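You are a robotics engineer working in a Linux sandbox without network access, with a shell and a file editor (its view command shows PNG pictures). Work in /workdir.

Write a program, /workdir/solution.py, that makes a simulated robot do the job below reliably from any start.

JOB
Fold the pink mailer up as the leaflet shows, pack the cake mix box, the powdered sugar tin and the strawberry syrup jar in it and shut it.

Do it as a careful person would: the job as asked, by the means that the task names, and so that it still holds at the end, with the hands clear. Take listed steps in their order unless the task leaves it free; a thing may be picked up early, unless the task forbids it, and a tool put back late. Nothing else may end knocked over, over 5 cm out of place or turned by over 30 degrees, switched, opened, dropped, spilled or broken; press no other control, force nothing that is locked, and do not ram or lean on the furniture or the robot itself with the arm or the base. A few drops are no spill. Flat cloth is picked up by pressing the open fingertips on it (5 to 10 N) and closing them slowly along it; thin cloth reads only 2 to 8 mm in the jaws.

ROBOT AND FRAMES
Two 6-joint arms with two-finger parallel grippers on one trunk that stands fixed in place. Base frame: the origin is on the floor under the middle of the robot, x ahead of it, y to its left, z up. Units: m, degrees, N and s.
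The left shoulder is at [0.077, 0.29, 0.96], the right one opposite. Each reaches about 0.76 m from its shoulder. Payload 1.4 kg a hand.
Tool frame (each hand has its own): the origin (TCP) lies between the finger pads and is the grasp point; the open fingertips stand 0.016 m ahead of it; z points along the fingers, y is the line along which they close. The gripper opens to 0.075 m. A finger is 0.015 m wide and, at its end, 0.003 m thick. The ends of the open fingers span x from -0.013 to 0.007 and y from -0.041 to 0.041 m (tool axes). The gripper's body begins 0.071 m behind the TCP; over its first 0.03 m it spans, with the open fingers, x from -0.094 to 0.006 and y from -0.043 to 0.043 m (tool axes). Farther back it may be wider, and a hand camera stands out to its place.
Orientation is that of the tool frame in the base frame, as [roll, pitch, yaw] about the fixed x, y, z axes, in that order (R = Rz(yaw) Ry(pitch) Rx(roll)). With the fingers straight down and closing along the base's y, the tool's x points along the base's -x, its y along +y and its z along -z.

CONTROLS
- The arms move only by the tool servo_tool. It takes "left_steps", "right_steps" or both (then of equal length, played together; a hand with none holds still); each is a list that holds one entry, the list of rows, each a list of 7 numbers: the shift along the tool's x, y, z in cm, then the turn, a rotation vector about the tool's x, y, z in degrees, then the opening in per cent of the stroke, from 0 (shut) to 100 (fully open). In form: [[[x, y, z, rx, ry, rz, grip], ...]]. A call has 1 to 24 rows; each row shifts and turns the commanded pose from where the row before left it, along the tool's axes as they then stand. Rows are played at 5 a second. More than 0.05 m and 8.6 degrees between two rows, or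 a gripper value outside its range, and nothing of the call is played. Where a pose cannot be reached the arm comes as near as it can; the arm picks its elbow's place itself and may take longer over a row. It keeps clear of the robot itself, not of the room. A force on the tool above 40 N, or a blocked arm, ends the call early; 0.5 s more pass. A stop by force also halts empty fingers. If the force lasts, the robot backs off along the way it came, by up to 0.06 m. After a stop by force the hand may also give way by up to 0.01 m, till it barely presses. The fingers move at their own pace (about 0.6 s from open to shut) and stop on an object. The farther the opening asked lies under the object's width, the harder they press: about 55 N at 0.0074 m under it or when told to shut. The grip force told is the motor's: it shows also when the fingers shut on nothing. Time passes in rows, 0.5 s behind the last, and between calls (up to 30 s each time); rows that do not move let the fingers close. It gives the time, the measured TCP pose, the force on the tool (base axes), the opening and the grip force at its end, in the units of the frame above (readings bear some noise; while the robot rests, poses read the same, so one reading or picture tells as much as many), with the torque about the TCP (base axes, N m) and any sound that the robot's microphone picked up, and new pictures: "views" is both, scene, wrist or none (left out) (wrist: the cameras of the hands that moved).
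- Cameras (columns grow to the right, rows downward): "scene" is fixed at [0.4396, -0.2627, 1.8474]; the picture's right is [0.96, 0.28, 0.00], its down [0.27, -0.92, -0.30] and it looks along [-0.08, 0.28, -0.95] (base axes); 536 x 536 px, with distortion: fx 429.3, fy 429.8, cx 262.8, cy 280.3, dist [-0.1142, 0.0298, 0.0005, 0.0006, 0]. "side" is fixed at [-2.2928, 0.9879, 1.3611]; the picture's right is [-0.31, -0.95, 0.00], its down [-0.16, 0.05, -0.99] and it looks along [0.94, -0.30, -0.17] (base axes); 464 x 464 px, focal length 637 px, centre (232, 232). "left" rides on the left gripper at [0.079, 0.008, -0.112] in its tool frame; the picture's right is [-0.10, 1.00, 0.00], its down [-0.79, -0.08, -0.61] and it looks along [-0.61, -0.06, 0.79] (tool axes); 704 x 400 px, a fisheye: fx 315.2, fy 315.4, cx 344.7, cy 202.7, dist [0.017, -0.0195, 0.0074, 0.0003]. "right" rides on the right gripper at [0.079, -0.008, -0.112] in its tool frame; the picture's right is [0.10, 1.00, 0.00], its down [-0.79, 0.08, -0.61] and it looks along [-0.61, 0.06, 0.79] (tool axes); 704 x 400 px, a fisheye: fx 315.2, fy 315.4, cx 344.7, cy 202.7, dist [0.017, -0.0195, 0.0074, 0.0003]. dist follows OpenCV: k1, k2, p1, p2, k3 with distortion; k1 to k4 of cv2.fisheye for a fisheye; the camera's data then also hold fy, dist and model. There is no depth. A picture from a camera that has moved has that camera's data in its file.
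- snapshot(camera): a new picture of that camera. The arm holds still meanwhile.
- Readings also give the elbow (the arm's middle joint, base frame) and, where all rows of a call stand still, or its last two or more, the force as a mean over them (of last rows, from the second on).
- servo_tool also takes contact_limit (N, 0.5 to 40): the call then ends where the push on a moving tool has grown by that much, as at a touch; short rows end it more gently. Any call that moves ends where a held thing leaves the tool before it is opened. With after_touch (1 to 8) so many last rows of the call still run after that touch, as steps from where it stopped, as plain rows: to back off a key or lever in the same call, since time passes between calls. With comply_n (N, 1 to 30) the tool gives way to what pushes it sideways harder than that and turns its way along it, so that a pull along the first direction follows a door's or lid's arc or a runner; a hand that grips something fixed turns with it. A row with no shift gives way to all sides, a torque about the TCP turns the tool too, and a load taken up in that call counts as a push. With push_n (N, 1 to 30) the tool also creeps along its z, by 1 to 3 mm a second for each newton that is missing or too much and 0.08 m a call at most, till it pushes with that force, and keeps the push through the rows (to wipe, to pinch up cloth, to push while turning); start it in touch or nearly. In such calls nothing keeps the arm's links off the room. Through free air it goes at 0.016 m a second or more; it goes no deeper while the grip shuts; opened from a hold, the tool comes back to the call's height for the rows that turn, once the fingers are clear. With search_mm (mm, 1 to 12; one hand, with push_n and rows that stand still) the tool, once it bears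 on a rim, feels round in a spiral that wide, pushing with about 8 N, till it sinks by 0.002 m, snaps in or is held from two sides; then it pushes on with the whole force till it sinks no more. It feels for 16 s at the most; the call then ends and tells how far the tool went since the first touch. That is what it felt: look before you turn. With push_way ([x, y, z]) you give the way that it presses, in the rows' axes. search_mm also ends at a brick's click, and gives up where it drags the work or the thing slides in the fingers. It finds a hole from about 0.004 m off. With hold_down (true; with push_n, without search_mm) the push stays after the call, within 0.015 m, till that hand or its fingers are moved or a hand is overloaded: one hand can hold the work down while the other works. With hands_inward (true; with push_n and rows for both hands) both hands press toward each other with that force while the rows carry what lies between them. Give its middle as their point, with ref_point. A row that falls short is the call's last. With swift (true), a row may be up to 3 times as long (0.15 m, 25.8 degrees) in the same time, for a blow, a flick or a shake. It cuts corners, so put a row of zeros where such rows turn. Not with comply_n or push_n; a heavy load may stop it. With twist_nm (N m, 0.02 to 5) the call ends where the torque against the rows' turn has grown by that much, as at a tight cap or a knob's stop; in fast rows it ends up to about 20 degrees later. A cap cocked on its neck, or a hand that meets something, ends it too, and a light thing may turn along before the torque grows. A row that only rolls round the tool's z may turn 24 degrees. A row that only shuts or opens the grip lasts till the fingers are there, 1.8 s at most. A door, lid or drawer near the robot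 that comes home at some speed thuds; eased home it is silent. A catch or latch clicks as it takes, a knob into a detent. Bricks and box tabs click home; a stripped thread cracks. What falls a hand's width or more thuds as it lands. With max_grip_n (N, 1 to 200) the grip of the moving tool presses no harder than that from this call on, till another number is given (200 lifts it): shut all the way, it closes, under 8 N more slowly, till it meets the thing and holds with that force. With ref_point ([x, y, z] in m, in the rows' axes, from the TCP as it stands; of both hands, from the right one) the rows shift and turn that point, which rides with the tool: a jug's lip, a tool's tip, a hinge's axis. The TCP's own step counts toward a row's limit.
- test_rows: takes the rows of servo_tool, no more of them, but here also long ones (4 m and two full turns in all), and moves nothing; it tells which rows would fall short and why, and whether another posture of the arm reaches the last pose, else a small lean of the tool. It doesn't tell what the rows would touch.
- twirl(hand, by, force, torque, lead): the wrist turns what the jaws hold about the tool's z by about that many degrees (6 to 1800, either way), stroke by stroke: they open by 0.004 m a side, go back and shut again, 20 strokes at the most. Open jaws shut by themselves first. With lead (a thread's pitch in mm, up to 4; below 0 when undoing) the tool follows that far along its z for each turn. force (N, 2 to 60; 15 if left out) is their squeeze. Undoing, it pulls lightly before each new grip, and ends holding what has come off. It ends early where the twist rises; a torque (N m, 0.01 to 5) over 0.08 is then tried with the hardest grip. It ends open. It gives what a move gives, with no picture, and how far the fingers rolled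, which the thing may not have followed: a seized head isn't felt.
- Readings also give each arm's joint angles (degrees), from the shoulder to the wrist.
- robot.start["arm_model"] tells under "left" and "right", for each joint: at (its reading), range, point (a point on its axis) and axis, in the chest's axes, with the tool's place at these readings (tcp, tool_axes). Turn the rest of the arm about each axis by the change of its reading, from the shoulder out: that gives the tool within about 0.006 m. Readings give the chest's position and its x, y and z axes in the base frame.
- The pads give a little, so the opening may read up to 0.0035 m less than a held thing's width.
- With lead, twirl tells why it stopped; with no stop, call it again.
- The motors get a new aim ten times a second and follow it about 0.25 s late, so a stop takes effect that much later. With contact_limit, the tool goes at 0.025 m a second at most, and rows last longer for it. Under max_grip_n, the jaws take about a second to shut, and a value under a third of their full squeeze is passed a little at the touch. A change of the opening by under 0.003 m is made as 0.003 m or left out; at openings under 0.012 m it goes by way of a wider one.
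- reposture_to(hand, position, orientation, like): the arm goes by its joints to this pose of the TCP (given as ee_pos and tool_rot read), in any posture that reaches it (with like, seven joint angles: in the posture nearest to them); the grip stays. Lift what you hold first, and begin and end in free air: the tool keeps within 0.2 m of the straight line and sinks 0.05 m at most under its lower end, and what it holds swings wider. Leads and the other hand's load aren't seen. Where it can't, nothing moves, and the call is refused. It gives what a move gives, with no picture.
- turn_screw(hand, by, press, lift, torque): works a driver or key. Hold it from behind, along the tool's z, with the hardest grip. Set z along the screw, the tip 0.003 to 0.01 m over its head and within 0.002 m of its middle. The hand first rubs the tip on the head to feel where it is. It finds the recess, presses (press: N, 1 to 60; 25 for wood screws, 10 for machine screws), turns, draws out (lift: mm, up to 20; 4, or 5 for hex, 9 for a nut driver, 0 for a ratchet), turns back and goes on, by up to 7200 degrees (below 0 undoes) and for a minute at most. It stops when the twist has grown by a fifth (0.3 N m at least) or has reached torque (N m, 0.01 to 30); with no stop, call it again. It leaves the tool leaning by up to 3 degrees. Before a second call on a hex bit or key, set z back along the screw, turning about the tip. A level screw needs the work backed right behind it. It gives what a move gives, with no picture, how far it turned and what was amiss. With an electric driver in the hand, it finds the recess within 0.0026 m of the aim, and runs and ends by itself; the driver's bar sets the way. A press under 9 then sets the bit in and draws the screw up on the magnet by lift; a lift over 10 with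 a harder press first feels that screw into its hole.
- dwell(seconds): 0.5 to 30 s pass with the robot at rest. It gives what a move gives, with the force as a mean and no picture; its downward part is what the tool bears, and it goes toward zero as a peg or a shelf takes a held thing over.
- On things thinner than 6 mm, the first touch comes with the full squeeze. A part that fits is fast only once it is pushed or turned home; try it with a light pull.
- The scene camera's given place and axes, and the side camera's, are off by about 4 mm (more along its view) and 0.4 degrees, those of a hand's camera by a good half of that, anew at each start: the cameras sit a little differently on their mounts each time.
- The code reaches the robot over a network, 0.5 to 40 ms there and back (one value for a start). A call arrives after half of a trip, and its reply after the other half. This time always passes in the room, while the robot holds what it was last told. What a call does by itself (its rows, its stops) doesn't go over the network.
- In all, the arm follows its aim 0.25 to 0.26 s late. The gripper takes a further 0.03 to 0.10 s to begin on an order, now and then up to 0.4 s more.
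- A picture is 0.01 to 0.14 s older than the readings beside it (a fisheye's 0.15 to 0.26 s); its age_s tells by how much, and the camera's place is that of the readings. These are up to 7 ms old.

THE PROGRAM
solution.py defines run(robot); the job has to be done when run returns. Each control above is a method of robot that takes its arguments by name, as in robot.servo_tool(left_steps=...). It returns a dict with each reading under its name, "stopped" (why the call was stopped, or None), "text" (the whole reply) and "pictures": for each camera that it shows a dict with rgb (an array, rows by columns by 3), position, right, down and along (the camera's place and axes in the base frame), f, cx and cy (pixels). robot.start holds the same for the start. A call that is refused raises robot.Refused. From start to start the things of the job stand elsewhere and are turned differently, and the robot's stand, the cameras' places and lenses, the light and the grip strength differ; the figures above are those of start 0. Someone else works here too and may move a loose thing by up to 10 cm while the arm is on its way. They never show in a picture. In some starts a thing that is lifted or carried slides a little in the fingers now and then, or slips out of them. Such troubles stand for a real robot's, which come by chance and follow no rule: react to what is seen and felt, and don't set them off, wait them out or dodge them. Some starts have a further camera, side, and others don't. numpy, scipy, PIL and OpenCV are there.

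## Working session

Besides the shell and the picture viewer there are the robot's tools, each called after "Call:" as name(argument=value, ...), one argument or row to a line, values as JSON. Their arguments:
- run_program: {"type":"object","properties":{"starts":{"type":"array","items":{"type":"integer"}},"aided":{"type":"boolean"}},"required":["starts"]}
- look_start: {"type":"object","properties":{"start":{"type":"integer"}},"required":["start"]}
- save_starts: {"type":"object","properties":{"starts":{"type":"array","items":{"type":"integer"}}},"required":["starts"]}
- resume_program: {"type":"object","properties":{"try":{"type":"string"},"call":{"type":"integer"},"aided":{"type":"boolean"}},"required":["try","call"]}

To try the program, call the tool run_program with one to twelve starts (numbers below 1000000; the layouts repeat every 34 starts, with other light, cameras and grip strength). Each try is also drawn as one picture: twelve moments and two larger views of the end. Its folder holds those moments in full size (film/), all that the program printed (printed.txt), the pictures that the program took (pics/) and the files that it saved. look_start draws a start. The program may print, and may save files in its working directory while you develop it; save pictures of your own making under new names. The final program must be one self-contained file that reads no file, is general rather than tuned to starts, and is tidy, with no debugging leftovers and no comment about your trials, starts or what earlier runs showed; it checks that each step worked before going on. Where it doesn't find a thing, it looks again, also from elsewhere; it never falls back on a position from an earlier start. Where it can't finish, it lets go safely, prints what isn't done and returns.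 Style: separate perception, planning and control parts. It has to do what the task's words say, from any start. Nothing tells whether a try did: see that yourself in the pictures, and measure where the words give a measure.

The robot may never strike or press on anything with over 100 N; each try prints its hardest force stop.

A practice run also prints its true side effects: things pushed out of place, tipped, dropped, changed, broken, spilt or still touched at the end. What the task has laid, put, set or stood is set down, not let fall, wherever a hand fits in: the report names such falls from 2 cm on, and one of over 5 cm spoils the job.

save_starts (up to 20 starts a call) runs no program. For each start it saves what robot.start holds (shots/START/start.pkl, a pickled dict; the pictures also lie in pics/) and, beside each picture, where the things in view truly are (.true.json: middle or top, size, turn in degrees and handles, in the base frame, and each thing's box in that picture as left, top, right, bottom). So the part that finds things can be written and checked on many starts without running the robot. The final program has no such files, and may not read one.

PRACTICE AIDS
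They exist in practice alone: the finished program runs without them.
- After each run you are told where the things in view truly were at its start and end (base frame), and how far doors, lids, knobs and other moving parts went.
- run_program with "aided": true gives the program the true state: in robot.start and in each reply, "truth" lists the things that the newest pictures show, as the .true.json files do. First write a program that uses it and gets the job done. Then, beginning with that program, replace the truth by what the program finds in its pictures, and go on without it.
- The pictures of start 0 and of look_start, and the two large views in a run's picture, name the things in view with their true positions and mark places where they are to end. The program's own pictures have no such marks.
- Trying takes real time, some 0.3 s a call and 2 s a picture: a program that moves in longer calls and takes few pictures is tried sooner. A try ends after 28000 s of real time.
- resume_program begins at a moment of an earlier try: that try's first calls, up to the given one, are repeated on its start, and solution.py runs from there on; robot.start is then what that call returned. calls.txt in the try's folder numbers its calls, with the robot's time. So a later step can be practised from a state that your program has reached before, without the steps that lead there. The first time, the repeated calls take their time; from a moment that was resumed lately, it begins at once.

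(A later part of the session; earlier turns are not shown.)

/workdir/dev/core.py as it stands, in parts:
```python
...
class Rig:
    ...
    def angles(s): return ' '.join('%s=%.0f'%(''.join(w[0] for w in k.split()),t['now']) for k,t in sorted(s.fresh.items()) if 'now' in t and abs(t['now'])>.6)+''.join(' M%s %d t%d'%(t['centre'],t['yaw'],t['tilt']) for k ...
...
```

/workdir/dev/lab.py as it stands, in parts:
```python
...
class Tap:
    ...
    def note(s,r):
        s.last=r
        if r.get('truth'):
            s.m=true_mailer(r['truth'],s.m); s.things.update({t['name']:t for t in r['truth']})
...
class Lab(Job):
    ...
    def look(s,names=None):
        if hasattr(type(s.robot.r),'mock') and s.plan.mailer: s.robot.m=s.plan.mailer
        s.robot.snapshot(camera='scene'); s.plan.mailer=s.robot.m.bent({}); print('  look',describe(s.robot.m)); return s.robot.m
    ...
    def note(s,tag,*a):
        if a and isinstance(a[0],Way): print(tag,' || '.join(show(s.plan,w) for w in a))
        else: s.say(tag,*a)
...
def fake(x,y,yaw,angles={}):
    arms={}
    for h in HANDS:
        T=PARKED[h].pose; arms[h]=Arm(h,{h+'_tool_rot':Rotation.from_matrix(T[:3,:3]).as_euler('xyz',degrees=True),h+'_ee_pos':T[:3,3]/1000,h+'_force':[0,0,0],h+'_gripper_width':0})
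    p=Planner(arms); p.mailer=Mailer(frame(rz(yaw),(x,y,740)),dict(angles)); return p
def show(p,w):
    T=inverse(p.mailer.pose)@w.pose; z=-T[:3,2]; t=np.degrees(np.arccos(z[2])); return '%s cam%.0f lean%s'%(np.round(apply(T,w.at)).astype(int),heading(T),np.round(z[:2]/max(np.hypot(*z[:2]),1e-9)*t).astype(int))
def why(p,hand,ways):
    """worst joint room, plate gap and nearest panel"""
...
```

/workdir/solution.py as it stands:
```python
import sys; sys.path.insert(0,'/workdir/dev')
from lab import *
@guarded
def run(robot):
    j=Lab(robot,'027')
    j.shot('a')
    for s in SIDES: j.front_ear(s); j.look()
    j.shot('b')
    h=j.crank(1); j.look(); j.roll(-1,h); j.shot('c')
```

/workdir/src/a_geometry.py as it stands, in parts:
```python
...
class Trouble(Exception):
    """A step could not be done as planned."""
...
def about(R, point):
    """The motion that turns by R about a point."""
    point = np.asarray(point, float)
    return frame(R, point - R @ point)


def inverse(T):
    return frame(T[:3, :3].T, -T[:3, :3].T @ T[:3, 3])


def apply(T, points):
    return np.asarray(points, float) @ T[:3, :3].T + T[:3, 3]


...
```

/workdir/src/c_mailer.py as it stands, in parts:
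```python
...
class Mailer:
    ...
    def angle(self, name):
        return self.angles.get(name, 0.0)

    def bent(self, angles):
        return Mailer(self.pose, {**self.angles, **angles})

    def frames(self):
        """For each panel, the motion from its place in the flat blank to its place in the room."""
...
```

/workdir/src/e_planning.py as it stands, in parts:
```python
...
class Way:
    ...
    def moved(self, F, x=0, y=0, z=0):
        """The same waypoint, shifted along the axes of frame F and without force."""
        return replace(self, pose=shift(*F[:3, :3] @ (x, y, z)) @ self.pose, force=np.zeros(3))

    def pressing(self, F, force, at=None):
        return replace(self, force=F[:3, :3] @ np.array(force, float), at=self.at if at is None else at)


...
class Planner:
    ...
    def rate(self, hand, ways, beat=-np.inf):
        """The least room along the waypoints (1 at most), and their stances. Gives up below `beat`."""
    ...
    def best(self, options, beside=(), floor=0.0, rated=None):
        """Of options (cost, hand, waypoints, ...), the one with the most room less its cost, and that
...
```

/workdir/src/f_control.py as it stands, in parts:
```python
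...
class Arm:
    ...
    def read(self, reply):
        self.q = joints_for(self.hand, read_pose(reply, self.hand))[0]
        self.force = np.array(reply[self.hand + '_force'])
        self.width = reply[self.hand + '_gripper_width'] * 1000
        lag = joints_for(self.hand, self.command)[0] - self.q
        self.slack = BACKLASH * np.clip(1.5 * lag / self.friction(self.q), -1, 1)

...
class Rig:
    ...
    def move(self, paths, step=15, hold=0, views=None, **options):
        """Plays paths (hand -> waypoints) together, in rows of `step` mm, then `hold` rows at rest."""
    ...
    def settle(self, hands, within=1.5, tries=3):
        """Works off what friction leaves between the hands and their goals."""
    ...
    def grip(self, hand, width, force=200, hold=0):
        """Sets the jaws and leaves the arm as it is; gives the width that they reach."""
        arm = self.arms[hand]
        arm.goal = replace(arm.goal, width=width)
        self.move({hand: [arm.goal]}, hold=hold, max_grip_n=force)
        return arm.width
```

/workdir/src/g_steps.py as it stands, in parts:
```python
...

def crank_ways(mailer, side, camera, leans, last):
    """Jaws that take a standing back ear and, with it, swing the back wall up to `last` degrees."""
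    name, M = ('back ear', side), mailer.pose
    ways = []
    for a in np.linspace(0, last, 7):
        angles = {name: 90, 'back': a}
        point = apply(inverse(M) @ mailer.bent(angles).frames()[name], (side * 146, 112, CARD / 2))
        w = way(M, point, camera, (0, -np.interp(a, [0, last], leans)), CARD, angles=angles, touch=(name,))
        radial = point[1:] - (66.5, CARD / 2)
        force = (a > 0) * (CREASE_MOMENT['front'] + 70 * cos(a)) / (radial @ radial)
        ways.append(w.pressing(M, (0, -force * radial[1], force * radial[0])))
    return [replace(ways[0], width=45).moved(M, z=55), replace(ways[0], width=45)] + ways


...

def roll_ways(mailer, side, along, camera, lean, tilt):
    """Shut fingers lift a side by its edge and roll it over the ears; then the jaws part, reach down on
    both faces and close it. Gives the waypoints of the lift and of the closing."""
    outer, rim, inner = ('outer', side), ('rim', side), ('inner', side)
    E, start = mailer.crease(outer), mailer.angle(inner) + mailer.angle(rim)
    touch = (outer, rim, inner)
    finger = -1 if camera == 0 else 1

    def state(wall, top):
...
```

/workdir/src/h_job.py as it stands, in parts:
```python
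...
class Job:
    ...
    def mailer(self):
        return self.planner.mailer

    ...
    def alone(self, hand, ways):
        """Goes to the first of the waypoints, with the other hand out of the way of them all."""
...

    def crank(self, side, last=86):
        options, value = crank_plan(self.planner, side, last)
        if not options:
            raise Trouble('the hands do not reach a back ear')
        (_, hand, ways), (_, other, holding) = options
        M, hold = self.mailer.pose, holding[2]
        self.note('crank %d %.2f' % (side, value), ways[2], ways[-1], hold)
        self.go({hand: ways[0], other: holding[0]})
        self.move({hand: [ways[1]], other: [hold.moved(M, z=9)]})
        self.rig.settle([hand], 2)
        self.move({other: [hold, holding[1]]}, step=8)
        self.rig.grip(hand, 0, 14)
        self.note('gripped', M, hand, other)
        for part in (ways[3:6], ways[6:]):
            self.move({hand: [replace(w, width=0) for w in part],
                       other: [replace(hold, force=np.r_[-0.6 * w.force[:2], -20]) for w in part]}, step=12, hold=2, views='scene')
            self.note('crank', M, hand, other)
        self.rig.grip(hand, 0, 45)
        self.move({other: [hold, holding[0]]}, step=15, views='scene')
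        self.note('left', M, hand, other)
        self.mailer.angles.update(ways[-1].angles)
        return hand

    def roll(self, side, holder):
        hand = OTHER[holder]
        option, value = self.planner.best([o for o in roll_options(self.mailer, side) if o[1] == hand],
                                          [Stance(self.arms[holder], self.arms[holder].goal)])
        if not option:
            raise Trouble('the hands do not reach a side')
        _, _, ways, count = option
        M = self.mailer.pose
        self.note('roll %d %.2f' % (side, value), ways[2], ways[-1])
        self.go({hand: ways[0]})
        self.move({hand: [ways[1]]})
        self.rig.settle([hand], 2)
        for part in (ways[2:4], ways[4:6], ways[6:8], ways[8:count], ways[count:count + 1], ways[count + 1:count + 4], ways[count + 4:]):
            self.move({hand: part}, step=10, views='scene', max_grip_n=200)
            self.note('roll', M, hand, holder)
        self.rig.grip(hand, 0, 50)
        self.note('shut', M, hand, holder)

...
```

```bash
cd /workdir && ls runs/028* runs/028*/film runs/028*/pics | head -90; cat runs/028*/log.txt; cat tools/mont.py tools/crop.py tools/dry.py; tail -30 runs/028*/calls.txt
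```

```text
runs/028_start16:
a_left.png
a_right.png
b_left.png
b_right.png
calls.txt
film
film.png
log.txt
pics
printed.txt
shot_a_left.pkl
shot_a_right.pkl
shot_b_left.pkl
shot_b_right.pkl
solution.py
st_196.6.pkl
st_197.9.pkl
st_198.7.pkl
st_201.7.pkl
st_202.6.pkl
st_204.8.pkl
st_207.6.pkl
st_209.7.pkl
st_210.6.pkl
st_211.8.pkl
st_213.0.pkl
st_219.8.pkl
st_220.9.pkl
st_222.4.pkl
st_223.1.pkl
st_226.2.pkl
st_227.2.pkl
st_229.3.pkl
st_232.3.pkl
st_234.4.pkl
st_235.4.pkl
st_236.5.pkl
st_237.7.pkl
st_245.3.pkl
st_246.7.pkl
st_247.4.pkl
st_249.5.pkl
st_252.7.pkl
st_255.1.pkl
st_256.9.pkl
st_258.1.pkl
st_260.7.pkl

runs/028_start16/film:
00_15s.png
01_33s.png
02_60s.png
03_81s.png
04_108s.png
05_130s.png
06_165s.png
07_191s.png
08_213s.png
09_232s.png
10_257s.png
11_261s.png

runs/028_start16/pics:
131_scene.json
131_scene.png
132_left.json
132_left.png
133_right.json
133_right.png
140_scene.json
140_scene.png
141_scene.json
141_scene.png
146_scene.json
146_scene.png
154_scene.json
154_scene.png
155_scene.json
155_scene.png
160_scene.json
160_scene.png
161_left.json
161_left.png
162_right.json
162_right.png
169_scene.json
169_scene.png
170_scene.json
170_scene.png
resume 190.9 /st_190.9.pkl
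  look M(392,112,-75.6) fr=76 l.baea=86 r.baea=90 l.in=20
front ear 1 0.83 [148 -95  43] cam175 lean[15 15] || [ 64 -47  46] cam-119 lean[15 15] || [-45 -70  45] cam179 lean[-15  -4]
202.6 c97 clamped  R[ 147.7 -108.4   42.8] e[-0.1  0.9 -0.3] F[-0.   0.2 -0.1] w0.0 L[-42.3 -65.6  44. ] e[ 2.7  4.  -0.9] F[ 2.  -0.6  5.9] w2.4 | M(396,113,-75.8) fr=85 l.baea=86 r.baea=90 l.in=20
204.8 c98 sweep  R[118.1 -26.9  47. ] e[-5.6  0.  -0.8] F[ 1.9 -3.3 -0.6] w0.0 L[-42.3 -65.3  44. ] e[ 2.7  4.2 -0.9] F[1.5 0.2 9.4] w2.4 | M(396,113,-75.8) fr=85 r.frea=81 l.baea=86 r.baea=90 l.in=20
207.6 c99 sweep  R[ 60.7 -51.   45.4] e[-3.6 -4.2 -1.1] F[-0.7  3.9 -0.8] w0.0 L[-42.4 -65.4  44. ] e[ 2.6  4.1 -0.9] F[-0.2  0.1  9.6] w2.4 | M(396,113,-75.8) fr=85 r.frea=172 l.baea=86 r.baea=90 l.in=20
  look M(396,113,-76.0) fr=77 r.frea=92 l.baea=86 r.baea=90 l.in=20
front ear -1 0.82 [-148  -93   43] cam-27 lean[0 0] || [-65 -46  47] cam-90 lean[0 0] || [ 45 -70  45] cam2 lean[30 -4]
227.2 c109 clamped  L[-150.4 -108.7   44.6] e[-2.3 -1.6  1.4] F[ 0.  -0.3  0.9] w0.0 R[ 41.1 -66.3  47.3] e[-3.9  3.2  2.4] F[ 0.1 -2.   6.9] w2.8 | M(399,116,-76.1) fr=86 r.frea=92 l.baea=86 r.baea=90 l.in=20
229.3 c110 sweep  L[-125.1  -26.1   48.7] e[1.  1.4 0.9] F[-1.7 -2.7  0.3] w0.0 R[ 41.3 -65.2  47.3] e[-3.7  4.3  2.4] F[-0.7 -1.9  5.8] w2.8 | M(401,115,-77.2) fr=86 l.frea=74 r.frea=92 l.baea=86 r.baea=90 l.in=20
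232.3 c111 sweep  L[-67.2 -48.6  45.4] e[-2.6 -2.7 -1.2] F[0.1 2.8 0. ] w0.0 R[ 41.2 -65.6  47.2] e[-3.8  3.9  2.3] F[ 0.8 -2.4  7. ] w2.8 | M(400,116,-76.8) fr=86 l.frea=172 r.frea=92 l.baea=86 r.baea=90 l.in=20
  look M(400,116,-77.0) fr=77 l.frea=92 r.frea=92 l.baea=86 r.baea=90 l.in=20
crank 1 0.13 [105 112  42] cam-90 lean[  0 -35] || [105  29  50] cam-90 lean[  0 -40] || [-45  10   4] cam176 lean[-15 -16]
252.7 c120 gripped  R[102.6 111.5  40.5] e[-2.4 -0.5 -2. ] F[ 0.2 -0.4  3.6] w2.4 L[-49.1  -0.1   1.3] e[ -4.1 -10.1  -3.2] F[-0.4  0.3 20.8] w0.0 | M(400,116,-76.9) fr=77 l.frea=92 r.frea=92 l.baea=86 r.baea=89 l.in=20
255.1 c121 crank  R[117.6  68.5  46.1] e[ 12.6  -3.4 -16.4] F[-0.7  7.3 -4.4] w3.6 L[-42.   -3.4   2.9] e[  3.  -13.4  -1.6] F[-0.4 -5.7 24.6] w0.0 | M(384,108,-86.4) fr=77 l.frea=92 ba=7 r.frea=92 l.baea=86 r.baea=90 l.in=20
256.9 c122 crank  R[121.   41.1  50.2] e[16.  12.3  0.5] F[1.4 8.  0.5] w5.2 L[-41.6  -6.5   2.4] e[  3.4 -16.5  -2.1] F[-0.9 -6.3 27. ] w0.0 | M(377,107,-90.3) fr=76 l.frea=92 ba=17 r.frea=92 l.baea=86 r.baea=88 l.in=20
260.7 c124 left  R[105.1  24.9  49.3] e[ 0.1 -3.9 -0.4] F[-1.  3.  4.] w2.0 L[-32.7   8.6  51.6] e[12.3 -1.4  2.1] F[ 0.6  0.5 -1.4] w0.0 | M(335,98,-78.6) fr=76 l.frea=92 ba=14 r.frea=91 l.baea=86 r.baea=90 l.in=20
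  look M(335,98,-78.6) fr=76 l.frea=92 ba=14 r.frea=91 l.baea=86 r.baea=90 l.in=20
Traceback (most recent call last):
  File "/workdir/dev/lab.py", line 88, in run
    try: f(robot)
         ~^^^^^^^
  File "solution.py", line 9, in run
    h=j.crank(1); j.look(); j.roll(-1,h); j.shot('c')
                            ~~~~~~^^^^^^
  File "/workdir/src/h_job.py", line 142, in roll
    raise Trouble('the hands do not reach a side')
lab.Trouble: the hands do not reach a side

import sys
from PIL import Image, ImageDraw
def mont(files,out,cols,scale=1.0,labels=None):
    ims=[Image.open(f).convert('RGB') for f in files]
    w=int(max(i.width for i in ims)*scale);h=int(max(i.height for i in ims)*scale)
    rows=(len(ims)+cols-1)//cols
    M=Image.new('RGB',(w*cols,h*rows))
    for k,i in enumerate(ims):
        i=i.resize((int(i.width*scale),int(i.height*scale)),Image.LANCZOS)
        d=ImageDraw.Draw(i); d.text((3,3),labels[k] if labels else files[k][-28:],fill=(255,255,0))
        M.paste(i,((k%cols)*w,(k//cols)*h))
    M.save(out)
if __name__=='__main__':
    mont(sys.argv[4:],sys.argv[1],int(sys.argv[2]),float(sys.argv[3]))
import sys
from PIL import Image, ImageDraw
out,cols,sc=sys.argv[1],int(sys.argv[2]),float(sys.argv[3]); box=tuple(map(int,sys.argv[4].split(','))); fs=sys.argv[5:]
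w,h=int((box[2]-box[0])*sc),int((box[3]-box[1])*sc)
M=Image.new('RGB',(w*cols,h*((len(fs)+cols-1)//cols)))
for k,f in enumerate(fs):
    i=Image.open(f).convert('RGB').crop(box).resize((w,h),Image.BICUBIC); ImageDraw.Draw(i).text((3,3),f.split('/')[-1][:-4],fill=(255,255,0)); M.paste(i,(k%cols*w,k//cols*h))
M.save(out)
"""dry run of solution.py on an ideal robot: dry.py TIME_OF_RESUME"""
import sys,os; sys.path[:0]=['/workdir/dev','/workdir']; os.makedirs('/tmp/dry',exist_ok=True); os.chdir('/tmp/dry')
from lab import *
class Mock:
    mock=1
    class Refused(Exception): pass
    def __init__(s): s.T={h:PARKED[h].pose for h in HANDS}; s.w={h:0 for h in HANDS}; s.t=float(sys.argv[1]); s.start=s.r()
    def set(s,arms): s.T={h:a.command for h,a in arms.items()}; s.start=s.r()
    def r(s):
        r={'t':s.t,'stopped':None,'text':'','pictures':{}}
        for h,T in s.T.items(): r.update({h+'_tool_rot':Rotation.from_matrix(T[:3,:3]).as_euler('xyz',degrees=True),h+'_ee_pos':T[:3,3]/1000,h+'_force':[0,0,0],h+'_gripper_width':s.w[h]})
        return r
    def snapshot(s,**k): return s.r()
    def servo_tool(s,**k):
        for h in HANDS:
            for row in k.get(h+'_steps',[[]])[0]:
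                s.T[h]=s.T[h]@frame(turn(row[3:6]),np.array(row[:3])*10); s.w[h]=row[6]*.00075 if row[6] or k.get('max_grip_n',200)>13 else .064
                n=len(k[h+'_steps'][0])
        s.t+=.5+.2*n; return s.r()
Rig.settle=lambda *a,**k:None
import solution; m=Mock(); solution.run(m); print('t',m.t)
113 209.7 s servo_tool
114 210.6 s servo_tool
115 211.8 s servo_tool
116 213.0 s servo_tool
117 213.0 s snapshot
118 219.8 s servo_tool
119 220.9 s servo_tool
120 222.4 s servo_tool
121 223.1 s servo_tool
122 226.2 s servo_tool
123 227.2 s servo_tool
124 229.3 s servo_tool
125 232.3 s servo_tool
126 234.4 s servo_tool
127 235.4 s servo_tool
128 236.5 s servo_tool
129 237.7 s servo_tool
130 237.8 s snapshot
131 237.8 s snapshot
132 238.1 s snapshot
133 245.3 s servo_tool
134 246.7 s servo_tool
135 247.4 s servo_tool
136 249.5 s servo_tool
137 252.7 s servo_tool
138 255.1 s servo_tool
139 256.9 s servo_tool
140 258.1 s servo_tool
141 260.7 s servo_tool
142 260.7 s snapshot
```

```bash
cd /workdir && python3 tools/mont.py v/m.png 2 1 runs/028*/a_left.png runs/028*/a_right.png runs/028*/b_left.png runs/028*/b_right.png; python3 tools/mont.py v/n.png 3 1 runs/028*/film/09* runs/028*/film/10* runs/028*/film/11*; python3 -c "
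from PIL import Image
import glob
print(Image.open(glob.glob('/workdir/runs/028*/film/09*')[0]).size)"
```

```text
(640, 400)
```

View /workdir/v/m.png

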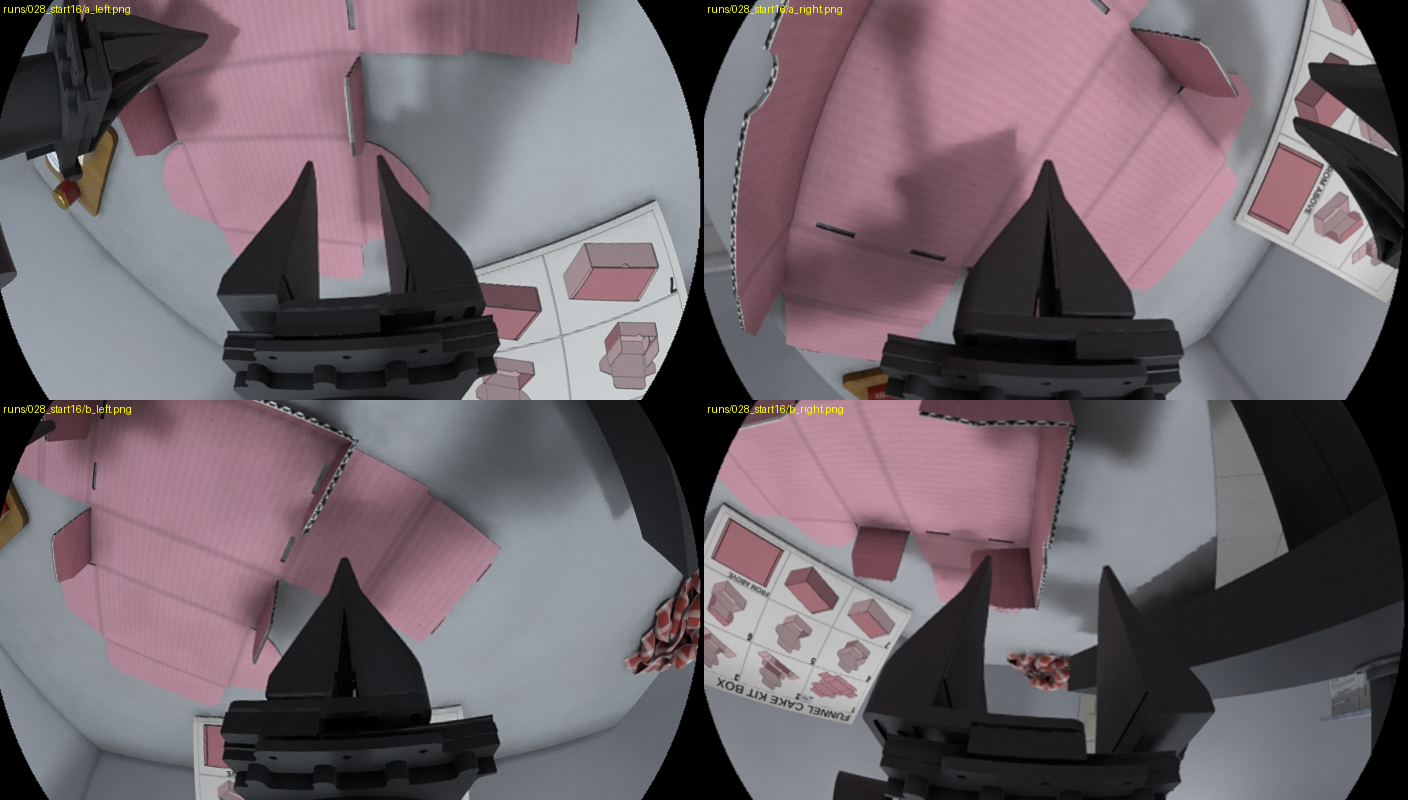

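View /workdir/v/n.png

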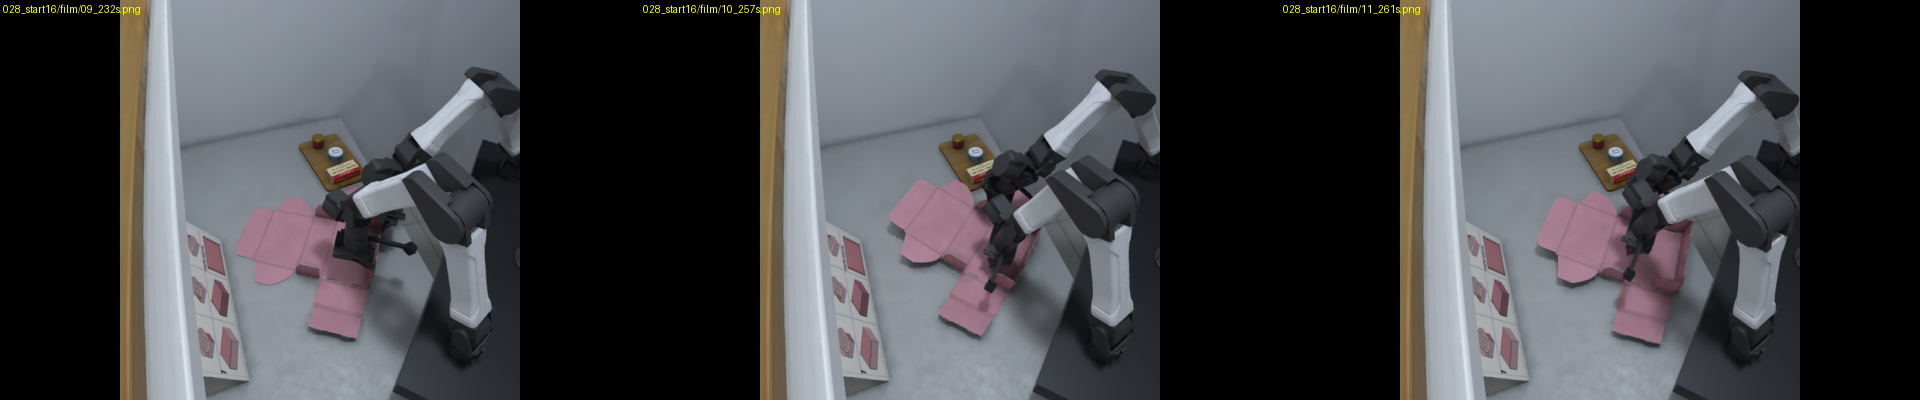

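```bash
cd /workdir
python3 - <<'E'
import re
p='src/g_steps.py'; s=open(p).read()
a=s.index('def crank_ways'); b=s.index('def roll_ways')
s=s[:a]+'''def crank_ways(mailer, side, spot, camera, lean, first, last):
    """Jaws that take a standing back ear at `spot` and turn with it, so that the back wall rises."""
    name, M = ('back ear', side), mailer.pose
    point = apply(inverse(M) @ mailer.bent({name: 90, 'back': first}).frames()[name], (side * spot[0], spot[1], CARD / 2))
    start = way(M, point, camera, (0, lean), CARD, angles={name: 90, 'back': first}, touch=(name,))
    ways = []
    for a in np.linspace(first, last, 5):
        pose = M @ about(rx(a - first), (0, 66.5, CARD / 2)) @ inverse(M) @ start.pose
        w = replace(start, pose=pose, angles={name: 90, 'back': a})
        ways.append(w.pressing(M, (0, 0, -6 * (a > 0)), apply(inverse(pose) @ M, (side * 90, 5, 0))))
    opened = replace(start, width=40)
    away = replace(ways[-1], width=30)
    return [opened.moved(opened.pose, z=-55), opened] + ways + [away.moved(away.pose, z=-55)]


def crank_options(mailer, hand, side, first, last, leans):
    return [(0.005 * abs(lean - leans[0]) + 0.06 * k, hand, crank_ways(mailer, side, spot, camera, lean, first, last))
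            for camera, lean, (k, spot) in product((-90, 90), leans, enumerate([(136, 106), (143, 110)]))]


'''+s[b:]
open(p,'w').write(s)
E
cat > /tmp/t.py <<'E'
import sys; sys.path.insert(0,'/workdir/dev')
from lab import *
ang={'front':77,('front ear',1):92,('front ear',-1):92,('back ear',1):90,('back ear',-1):90}
for pose in [(400,116,-77),(350,130,-70),(380,50,-90),(420,0,-90)]:
  p=fake(*pose,ang)
  for hand,side in(('right',1),('left',-1)):
    for first,last,leans in[(0,45,(10,0,20,-5,30)),(45,86,(0,5,-5,10,-10))]:
        o,v=p.best(crank_options(p.mailer,hand,side,first,last,leans),floor=-2)
        print(pose,hand,first,'%.2f'%v,show(p,o[2][1]),why(p,hand,o[2]))
E
python3 /tmp/t.py
```

```text
Traceback (most recent call last):
  File "/tmp/t.py", line 9, in <module>
    print(pose,hand,first,'%.2f'%v,show(p,o[2][1]),why(p,hand,o[2]))
                                          ~^^^
TypeError: 'NoneType' object is not subscriptable
```

```bash
cd /workdir && cat > /tmp/t.py <<'E'
import sys; sys.path.insert(0,'/workdir/dev')
from lab import *
ang={'front':77,('front ear',1):92,('front ear',-1):92,('back ear',1):90,('back ear',-1):90}
for pose in [(400,116,-77),(350,130,-70)]:
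  p=fake(*pose,ang)
  for hand,side in(('right',1),('left',-1)):
    for first,last,leans in[(0,45,(10,0,20,-5,-10,-15)),(45,86,(0,5,-5,10,-10))]:
        o,v=p.best(crank_options(p.mailer,hand,side,first,last,leans),floor=-20)
        print(pose,hand,first,'%.2f'%v,show(p,o[2][1]),why(p,hand,o[2]))
E
python3 /tmp/t.py
```

```text
(400, 116, -77) right 0 -2.29 [105 106  33] cam-90 lean[  0 -15] 0[j2=-76/r-12 ] 1[j2=-76/r-15 ] 2[j2=-76/r-15 ] 4[ 3r.frea:B10] 5[ -17fr:B10] 6[ -9r.frea:B11]
(400, 116, -77) right 45 -1.82 [105  73  51] cam-90 lean[  0 -10] 0[j3=83/r-12 ] 1[j3=77/r-11 ] 2[j3=77/r-11 ] 6[ -2r.frea:[,,3,,,1,-58]] 7[ 10r.frea:[,3,15,,0]]
(400, 116, -77) left 0 0.19 [-105  106   32] cam-90 lean[ 0 10] 0[j3=87/r1 ]
(400, 116, -77) left 45 0.92 [-105   70   59] cam-90 lean[0 5] 
(350, 130, -70) right 0 -1.76 [105 106  33] cam-90 lean[  0 -15] 0[j2=-76/r-11 ] 1[j2=-76/r-11 ] 2[j2=-76/r-11 ] 4[ 3r.frea:B10] 5[ -17fr:B10] 6[ -9r.frea:B11]
(350, 130, -70) right 45 -1.69 [105  73  51] cam-90 lean[  0 -10] 0[j3=83/r-11 ] 1[j3=74/r-5 ] 2[j3=74/r-5 ] 6[ -2r.frea:[,,3,,,1,-58]] 7[ 10r.frea:[,3,15,,0]]
(350, 130, -70) left 0 1.00 [-105  106   32] cam-90 lean[ 0 10] 
(350, 130, -70) left 45 0.48 [-105   73   51] cam-90 lean[0 5] 1[ 7l.wi:[-84,,20,-48]] 2[ 7l.wi:[-84,,,1,-48]] 3[ 7l.wi:[-84,,,1,-48]] 4[ 7l.wi:[-84,,,1,-48]] 5[ 7l.wi:[-84,,,1,-48]] 6[plate0.9 7l.wi:[-84,,,1,-48]] 7[plate0.5 ]
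```

```bash
cd /workdir && cat > /tmp/t.py <<'E'
import sys; sys.path.insert(0,'/workdir/dev')
from lab import *
ang={'front':77,('front ear',1):92,('front ear',-1):92,('back ear',1):90,('back ear',-1):90}
for yaw in(-90,-70,-55,-40):
 for x in (330,360,390):
  for y in (50,130):
    pose=(x,y,yaw); p=fake(*pose,ang); hand,side='left',-1
    o,v=p.best(crank_options(p.mailer,hand,side,0,84,(42,38,46,34)),floor=-20)
    print(pose,'%.2f'%v,show(p,o[2][1]),why(p,hand,o[2])[:150])
E
python3 /tmp/t.py
```

```text
(330, 50, -90) -6.87 [-105  106   33] cam90 lean[ 0 34] 0[j5=166/r-48 ] 1[j5=165/r-47 ] 2[j5=165/r-47 ] 3[j5=159/r-41 ] 4[j5=153/r-35 ] 5[j5=148/r-30 -3l.frea:[-76,,,1,-58]] 6[j5=147/r-29 -15fr:B8] 7[j5=137
(330, 130, -90) -6.52 [-105  106   32] cam-90 lean[ 0 34] 0[j3=115/r-45 ] 1[j3=110/r-22 ] 2[j3=110/r-22 ] 6[plate0.5 -0l.frea:[,,3,,-1,-58]] 7[j2=79/r6 10l.frea:[,,3,-15,,,0]]
(360, 50, -90) -6.98 [-105  106   33] cam90 lean[ 0 34] 0[j5=167/r-49 ] 1[j5=166/r-48 ] 2[j5=166/r-48 ] 3[j5=160/r-42 ] 4[j5=155/r-37 ] 5[j5=151/r-33 -3l.frea:[-76,,,1,-58]] 6[j5=152/r-34 -15fr:B8] 7[j5=145
(360, 130, -90) -8.03 [-105  106   33] cam90 lean[ 0 34] 0[j5=174/r-56 ] 1[j5=174/r-56 ] 2[j5=174/r-56 ] 3[j5=171/r-53 ] 4[j5=168/r-50 ] 5[j5=166/r-48 -3l.frea:[-76,,,1,-58]] 6[j5=166/r-48 -15fr:B8] 7[j5=162
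(390, 50, -90) -8.10 [-105  106   33] cam90 lean[ 0 34] 0[j5=167/r-56 ] 1[j5=167/r-49 ] 2[j5=167/r-49 ] 3[j5=162/r-44 ] 4[j5=157/r-39 ] 5[j5=154/r-36 -3l.frea:[-76,,,1,-58]] 6[j5=155/r-37 -15fr:B8] 7[j5=150
(390, 130, -90) -8.08 [-105  106   33] cam90 lean[ 0 34] 0[j5=174/r-56 ] 1[j5=174/r-56 ] 2[j5=174/r-56 ] 3[j5=171/r-53 ] 4[j5=169/r-51 ] 5[j5=168/r-50 -3l.frea:[-76,,,1,-58]] 6[j5=168/r-50 -15fr:B8] 7[j5=166
(330, 50, -70) -2.87 [-105  106   32] cam-90 lean[ 0 34] 0[j3=108/r-20 ] 1[j3=87/r1 ] 2[j3=87/r1 ] 6[plate-1.0 -0l.frea:[,,3,,-1,-58]] 7[plate-2.6 10l.frea:[,,3,-15,,,0]]
(330, 130, -70) -2.90 [-105  106   32] cam-90 lean[ 0 34] 0[j3=108/r-20 ] 1[j3=88/r0 ] 2[j3=88/r0 ] 6[plate-1.3 -0l.frea:[,,3,,-1,-58]] 7[plate-2.6 10l.frea:[,,3,-15,,,0]]
(360, 50, -70) -3.56 [-105  106   32] cam-90 lean[ 0 34] 0[j3=113/r-25 ] 1[j3=102/r-14 ] 2[j3=102/r-14 ] 6[ -0l.frea:[,,3,,-1,-58]] 7[plate-0.5 10l.frea:[,,3,-15,,,0]]
(360, 130, -70) -3.77 [-105  106   32] cam-90 lean[ 0 34] 0[j3=114/r-26 ] 1[j3=101/r-13 ] 2[j3=101/r-13 ] 6[plate0.8 -0l.frea:[,,3,,-1,-58]] 7[plate-0.5 10l.frea:[,,3,-15,,,0]]
(390, 50, -70) -5.31 [-105  106   33] cam90 lean[ 0 34] 0[j5=155/r-37 ] 1[j5=153/r-35 ] 2[j5=153/r-35 ] 3[j5=143/r-25 ] 4[j5=134/r-16 ] 5[j5=127/r-9 -3l.frea:[-76,,,1,-58]] 6[j5=122/r-4 -15fr:B8] 7[ 1fr:[-5
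(390, 130, -70) -6.48 [-105  106   33] cam90 lean[ 0 34] 0[j5=163/r-45 ] 1[j5=162/r-44 ] 2[j5=162/r-44 ] 3[j5=155/r-37 ] 4[j5=148/r-30 ] 5[j5=142/r-24 -3l.frea:[-76,,,1,-58]] 6[j5=139/r-21 -15fr:B8] 7[j5=128
(330, 50, -55) -1.15 [-105  106   33] cam-90 lean[ 0 42] 0[j3=92/r-4 ] 6[plate-1.0 10l.frea:[,,5,,,0,-62]] 7[plate-1.2 ]
(330, 130, -55) -1.42 [-105  106   33] cam-90 lean[ 0 42] 0[j3=98/r-10 ] 1[j3=83/r5 ] 2[j3=83/r5 ] 6[plate-1.3 10l.frea:[,,5,,,0,-62]] 7[plate-1.2 ]
(360, 50, -55) -0.81 [-105  106   32] cam-90 lean[ 0 34] 0[j3=89/r-1 ] 6[plate0.7 -0l.frea:[,,3,,-1,-58]] 7[plate-0.8 10l.frea:[,,3,-15,,,0]]
(360, 130, -55) -0.95 [-105  106   32] cam-90 lean[ 0 34] 0[j3=94/r-6 ] 6[plate0.4 -0l.frea:[,,3,,-1,-58]] 7[plate-0.8 10l.frea:[,,3,-15,,,0]]
(390, 50, -55) -2.11 [-105  106   32] cam-90 lean[ 0 34] 0[j3=103/r-15 ] 1[j3=84/r4 ] 2[j3=84/r4 ] 6[ -0l.frea:[,,3,,-1,-58]] 7[ 10l.frea:[,,3,-15,,,0]]
(390, 130, -55) -3.59 [-105  106   32] cam-90 lean[ 0 34] 0[j3=113/r-25 ] 1[j3=88/r-0 ] 2[j3=88/r-0 ] 6[ -0l.frea:[,,3,,-1,-58]] 7[ 10l.frea:[,,3,-15,,,0]]
(330, 50, -40) -0.47 [-105  106   32] cam-90 lean[ 0 46] 6[plate-0.4 ] 7[j5=-114/r4 ]
(330, 130, -40) -0.67 [-105  106   32] cam-90 lean[ 0 46] 0[j3=85/r3 ] 6[plate-0.7 ] 7[plate-0.2 ]
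(360, 50, -40) 0.73 [-105  106   32] cam-90 lean[ 0 46] 0[j3=83/r5 ] 7[plate0.8 ]
(360, 130, -40) 0.23 [-105  106   33] cam-90 lean[ 0 42] 0[j3=86/r2 ] 6[ 10l.frea:[,,5,,,0,-62]] 7[plate0.3 ]
(390, 50, -40) 0.45 [-105  106   33] cam-90 lean[ 0 42] 0[j3=85/r3 ] 6[ 10l.frea:[,,5,,,0,-62]]
(390, 130, -40) -0.01 [-105  106   32] cam-90 lean[ 0 38] 0[j3=88/r0 ] 6[ 5l.frea:[,,3,,-1,-58]]
```

```bash
cd /workdir && python3 - <<'E'
p='src/g_steps.py'; s=open(p).read()
s=s.replace("return [opened.moved(opened.pose, z=-55), opened] + ways + [away.moved(away.pose, z=-55)]","return [opened.moved(M, y=-25, z=45), opened] + ways")
s=s.replace("    away = replace(ways[-1], width=30)\n","")
a=s.index('def crank_options'); b=s.index('def roll_ways')
s=s[:a]+'''def crank_options(mailer, hand, side, goal):
    """Strokes from the back wall's present angle toward the goal; the longer the better."""
    first, options = mailer.angle('back'), []
    for lean, end, (k, spot) in product(range(-10, 45, 5), (42, 46, 38), enumerate([(136, 106), (143, 110)])):
        last = first + lean + end
        if last < goal + 5:
            cost = 0.02 * max(goal - last, 0) + 0.003 * abs(end - 42) + 0.06 * k
            options.append((cost, hand, crank_ways(mailer, side, spot, -90, lean, first, min(last, goal))))
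    return options


'''+s[b:]
open(p,'w').write(s)
p='src/h_job.py'; s=open(p).read()
a=s.index('    def crank('); b=s.index('    def roll(')
s=s[:a]+'''    def crank(self, side, goal=86):
        hand = HANDS[side > 0]
        for _ in range(4):
            options = crank_options(self.mailer, hand, side, goal)
            option, value = self.planner.best([o for o in options if self.planner.rate(hand, o[2], 0.3)[0] > 0.3], floor=-2)
            if not option:
                raise Trouble('the hand does not reach a back ear')
            ways, M = option[2], self.mailer.pose
            self.note('crank %d %.2f' % (side, value), ways[2], ways[-1])
            self.alone(hand, ways)
            self.move({hand: [ways[1]]})
            self.rig.settle([hand], 2)
            self.rig.grip(hand, 0, hold=1)
            self.note('gripped', M, hand)
            shut = [replace(w, width=0) for w in ways[2:]]
            self.move({hand: shut}, step=14, hold=2, views='scene')
            self.note('cranked', M, hand)
            if ways[-1].angles['back'] >= goal:
                self.mailer.angles.update(ways[-1].angles)
                return hand
            self.move({hand: [shut[3], shut[2].moved(M)]}, step=18)
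            self.rig.grip(hand, 30)
            self.look()

'''+s[b:]
open(p,'w').write(s)
E
cat > solution.py <<'E'
import sys; sys.path.insert(0,'/workdir/dev')
from lab import *
@guarded
def run(robot):
    j=Lab(robot,'028')
    h=j.crank(-1); j.look()
E
python3 tools/dry.py 237.7; cat tools/log
```

```text
resume 237.7 /st_237.7.pkl
  look M(400,116,-77.0) fr=77 l.frea=92 r.frea=92 l.baea=86 r.baea=90 l.in=20
crank -1 0.24 [-90   5   0] cam-90 lean[ 0 10] || [-90   5   0] cam-90 lean[  0 -42]
  look M(400,116,-77.0) fr=77 l.frea=92 r.frea=92 l.baea=86 r.baea=90 l.in=20
crank -1 0.24 [-90   5   0] cam-90 lean[ 0 10] || [-90   5   0] cam-90 lean[  0 -42]
  look M(400,116,-77.0) fr=77 l.frea=92 r.frea=92 l.baea=86 r.baea=90 l.in=20
crank -1 0.24 [-90   5   0] cam-90 lean[ 0 10] || [-90   5   0] cam-90 lean[  0 -42]
  look M(400,116,-77.0) fr=77 l.frea=92 r.frea=92 l.baea=86 r.baea=90 l.in=20
crank -1 0.24 [-90   5   0] cam-90 lean[ 0 10] || [-90   5   0] cam-90 lean[  0 -42]
  look M(400,116,-77.0) fr=77 l.frea=92 r.frea=92 l.baea=86 r.baea=90 l.in=20
  look M(400,116,-77.0) fr=77 l.frea=92 r.frea=92 l.baea=86 r.baea=90 l.in=20
t 278.49999999999994
#!/bin/bash
cat $(ls -d /workdir/runs/* | tail -1)/log.txt
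```

Call:
resume_program(
  try="028_start16",
  call=132,
  aided=true,
)

```text
start 16: the program ran to its end; ended at 293 s after 38 calls; force stops 0; side effects: kit box front is still touched; picture: runs/029_start16/film.png
truly, at the start (base frame, m): pink mailer middle [0.349, 0.125, 0.741], turned -63.0 degrees; cake mix box middle [0.541, -0.138, 0.766], turned 56.0 degrees; pink mailer inside top [0.353, 0.127, 0.743], turned -63.0 degrees; powdered sugar tin middle [0.604, -0.204, 0.766], turned 41.0 degrees; strawberry syrup jar middle [0.688, -0.231, 0.773], turned 53.0 degrees; pink mailer front wall middle [0.258, 0.078, 0.741], turned to 0.0 degrees (shut 90.0, open 0.0); pink mailer left outer wall middle [0.283, 0.254, 0.741], turned to 0.0 degrees (shut 90.0, open 0.0); pink mailer left front ear middle [0.197, 0.199, 0.741], turned to -0.0 degrees (shut 90.0, open 0.0); pink mailer back wall middle [0.441, 0.172, 0.741], turned to -0.0 degrees (shut 90.0, open 0.0); pink mailer right front ear middle [0.321, -0.042, 0.741], turned to -0.0 degrees (shut 90.0, open 0.0); pink mailer right outer wall middle [0.416, -0.004, 0.741], turned to 0.0 degrees (shut 90.0, open 0.0); pink mailer left wall top middle [0.265, 0.289, 0.741], turned to 0.0 degrees (shut 90.0, open 0.0); pink mailer left back ear middle [0.378, 0.292, 0.741], turned to 0.0 degrees (shut 90.0, open 0.0); pink mailer right wall top middle [0.434, -0.039, 0.741], turned to 0.0 degrees (shut 90.0, open 0.0); pink mailer right back ear middle [0.502, 0.052, 0.741], turned to 0.0 degrees (shut 90.0, open 0.0); pink mailer left inner wall middle [0.247, 0.324, 0.741], turned to 0.0 degrees (shut 90.0, open 0.0)
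truly, at the end (base frame, m): pink mailer middle [0.409, 0.117, 0.762], turned -79.0 degrees; cake mix box middle [0.553, -0.152, 0.766], turned 55.0 degrees; pink mailer inside top [0.413, 0.118, 0.762], turned -79.0 degrees; powdered sugar tin middle [0.615, -0.218, 0.766], turned 40.0 degrees; strawberry syrup jar middle [0.7, -0.245, 0.773], turned 52.0 degrees; pink mailer left back ear middle [0.485, 0.241, 0.774], turned to 86.2 degrees (shut 90.0, open 0.0); pink mailer front wall middle [0.348, 0.106, 0.819], turned to 74.0 degrees (shut 90.0, open 0.0); pink mailer left outer wall middle [0.382, 0.26, 0.762], turned to 0.1 degrees (shut 90.0, open 0.0); pink mailer right front ear middle [0.397, 0.009, 0.817], turned to 91.4 degrees (shut 90.0, open 0.0); pink mailer left front ear middle [0.358, 0.213, 0.817], turned to 91.8 degrees (shut 90.0, open 0.0); pink mailer left wall top middle [0.375, 0.299, 0.762], turned to -0.3 degrees (shut 90.0, open 0.0); pink mailer back wall middle [0.507, 0.136, 0.743], turned to 20.4 degrees (shut 90.0, open 0.0); pink mailer left inner wall middle [0.371, 0.336, 0.774], turned to 20.1 degrees (shut 90.0, open 0.0); pink mailer left lid wing middle [0.584, 0.278, 0.747], turned to 0.1 degrees (shut 90.0, open 0.0); pink mailer right outer wall middle [0.436, -0.025, 0.762], turned to 0.0 degrees (shut 90.0, open 0.0); pink mailer lid middle [0.607, 0.155, 0.747], turned to -0.9 degrees (shut 90.0, open 0.0)
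truly, parts that move: pink mailer front wall turns from 90 (shut) to 0 (open) degrees: 0 at the start, 0 to 85.7 on the way, 74 at the end; pink mailer left outer wall turns from 90 (shut) to 0 (open) degrees: 0 at the start, 0 to 0.6 on the way, 0.1 at the end; pink mailer left front ear turns from 90 (shut) to 0 (open) degrees: -0 at the start, -0.3 to 172 on the way, 91.8 at the end; pink mailer back wall turns from 90 (shut) to 0 (open) degrees: -0 at the start, -0 to 57.3 on the way, 20.4 at the end; pink mailer right front ear turns from 90 (shut) to 0 (open) degrees: -0 at the start, -0.3 to 172 on the way, 91.4 at the end; pink mailer right outer wall turns from 90 (shut) to 0 (open) degrees: 0 at the start, 0 to 0.1 on the way, 0 at the end; pink mailer left wall top turns from 90 (shut) to 0 (open) degrees: 0 at the start, -0.3 to 0 on the way, -0.3 at the end; pink mailer left back ear turns from 90 (shut) to 0 (open) degrees: 0 at the start, 0 to 90.2 on the way, 86.2 at the end
```

```bash
cd /workdir && tools/log; python3 tools/mont.py v/n.png 3 1 runs/029*/film/09* runs/029*/film/10* runs/029*/film/11*
```

```text
resume 238.1 /st_237.7.pkl
  look M(400,116,-77.0) fr=77 l.frea=92 r.frea=92 l.baea=86 r.baea=90 l.in=20
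crank -1 0.24 [-90   5   0] cam-90 lean[ 0 10] || [-90   5   0] cam-90 lean[  0 -42]
245.2 c121 gripped  L[-105.4  106.5   38.4] e[-0.4 -3.5 -1.1] F[-0.4  2.2  0.2] w2.0 | M(400,116,-76.8) fr=77 l.frea=92 r.frea=92 l.baea=89 r.baea=90 l.in=20
248.8 c122 cranked  L[-92.1  -1.    0.4] e[-2.1 -6.   0.4] F[-0.9 -0.5  8. ] w2.0 | M(395,118,-76.7) fr=77 l.frea=92 ba=51 r.frea=92 l.baea=90 r.baea=90 l.in=20
  look M(403,117,-77.5) fr=76 l.frea=92 ba=17 r.frea=92 l.baea=86 r.baea=90 l.in=20
crank -1 0.72 [-90   5   0] cam-90 lean[ 0 10] || [-90   5   0] cam-90 lean[  0 -46]
259.8 c130 gripped  L[-104.8   95.1   42.6] e[ 0.2 -0.4  0.1] F[-1.2 -2.7  0.1] w2.0 | M(404,118,-77.6) fr=75 l.frea=92 ba=17 r.frea=91 l.baea=90 r.baea=90 l.in=20
264.0 c131 cranked  L[-90.    2.8   3.2] e[-0.  -2.2  3.2] F[ 1.1 -2.2  9.2] w2.0 | M(401,117,-77.1) fr=75 l.frea=92 ba=56 r.frea=91 l.baea=89 r.baea=90 l.in=20
  look M(405,117,-78.1) fr=74 l.frea=92 ba=18 r.frea=91 l.baea=86 r.baea=90 l.in=20
crank -1 0.75 [-90   5   0] cam-90 lean[ 0 10] || [-90   5   0] cam-90 lean[  0 -46]
272.4 c136 gripped  L[-103.7   96.9   43.9] e[1.3 2.4 0.7] F[-1.7 -3.5  0. ] w2.0 | M(405,117,-78.2) fr=74 l.frea=92 ba=18 r.frea=91 l.baea=90 r.baea=90 l.in=20
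276.6 c137 cranked  L[-89.3   4.5   6.6] e[ 0.7 -0.5  6.6] F[ 0.5 -4.  10.4] w2.0 | M(401,116,-78.0) fr=74 l.frea=92 ba=56 r.frea=91 l.baea=89 r.baea=90 l.in=20
  look M(409,117,-78.8) fr=74 l.frea=92 ba=19 r.frea=91 l.baea=86 r.baea=90 l.in=20
crank -1 0.77 [-90   5   0] cam-90 lean[ 0 10] || [-90   5   0] cam-90 lean[  0 -46]
286.2 c144 gripped  L[-105.8   94.7   42.7] e[-0.8  1.  -1. ] F[-0.1  0.9  0.1] w2.0 | M(408,120,-79.1) fr=74 l.frea=92 ba=19 r.frea=91 l.baea=90 r.baea=90 l.in=20
290.4 c145 cranked  L[-91.2   5.4   4.7] e[-1.2  0.4  4.7] F[0.2 0.5 5.9] w2.0 | M(405,119,-78.7) fr=74 l.frea=92 ba=57 r.frea=91 l.baea=90 r.baea=90 l.in=20
  look M(409,117,-79.1) fr=74 l.frea=92 ba=20 r.frea=91 l.baea=86 r.baea=90 l.in=20
  look M(409,117,-79.1) fr=74 l.frea=92 ba=20 r.frea=91 l.baea=86 r.baea=90 l.in=20
```

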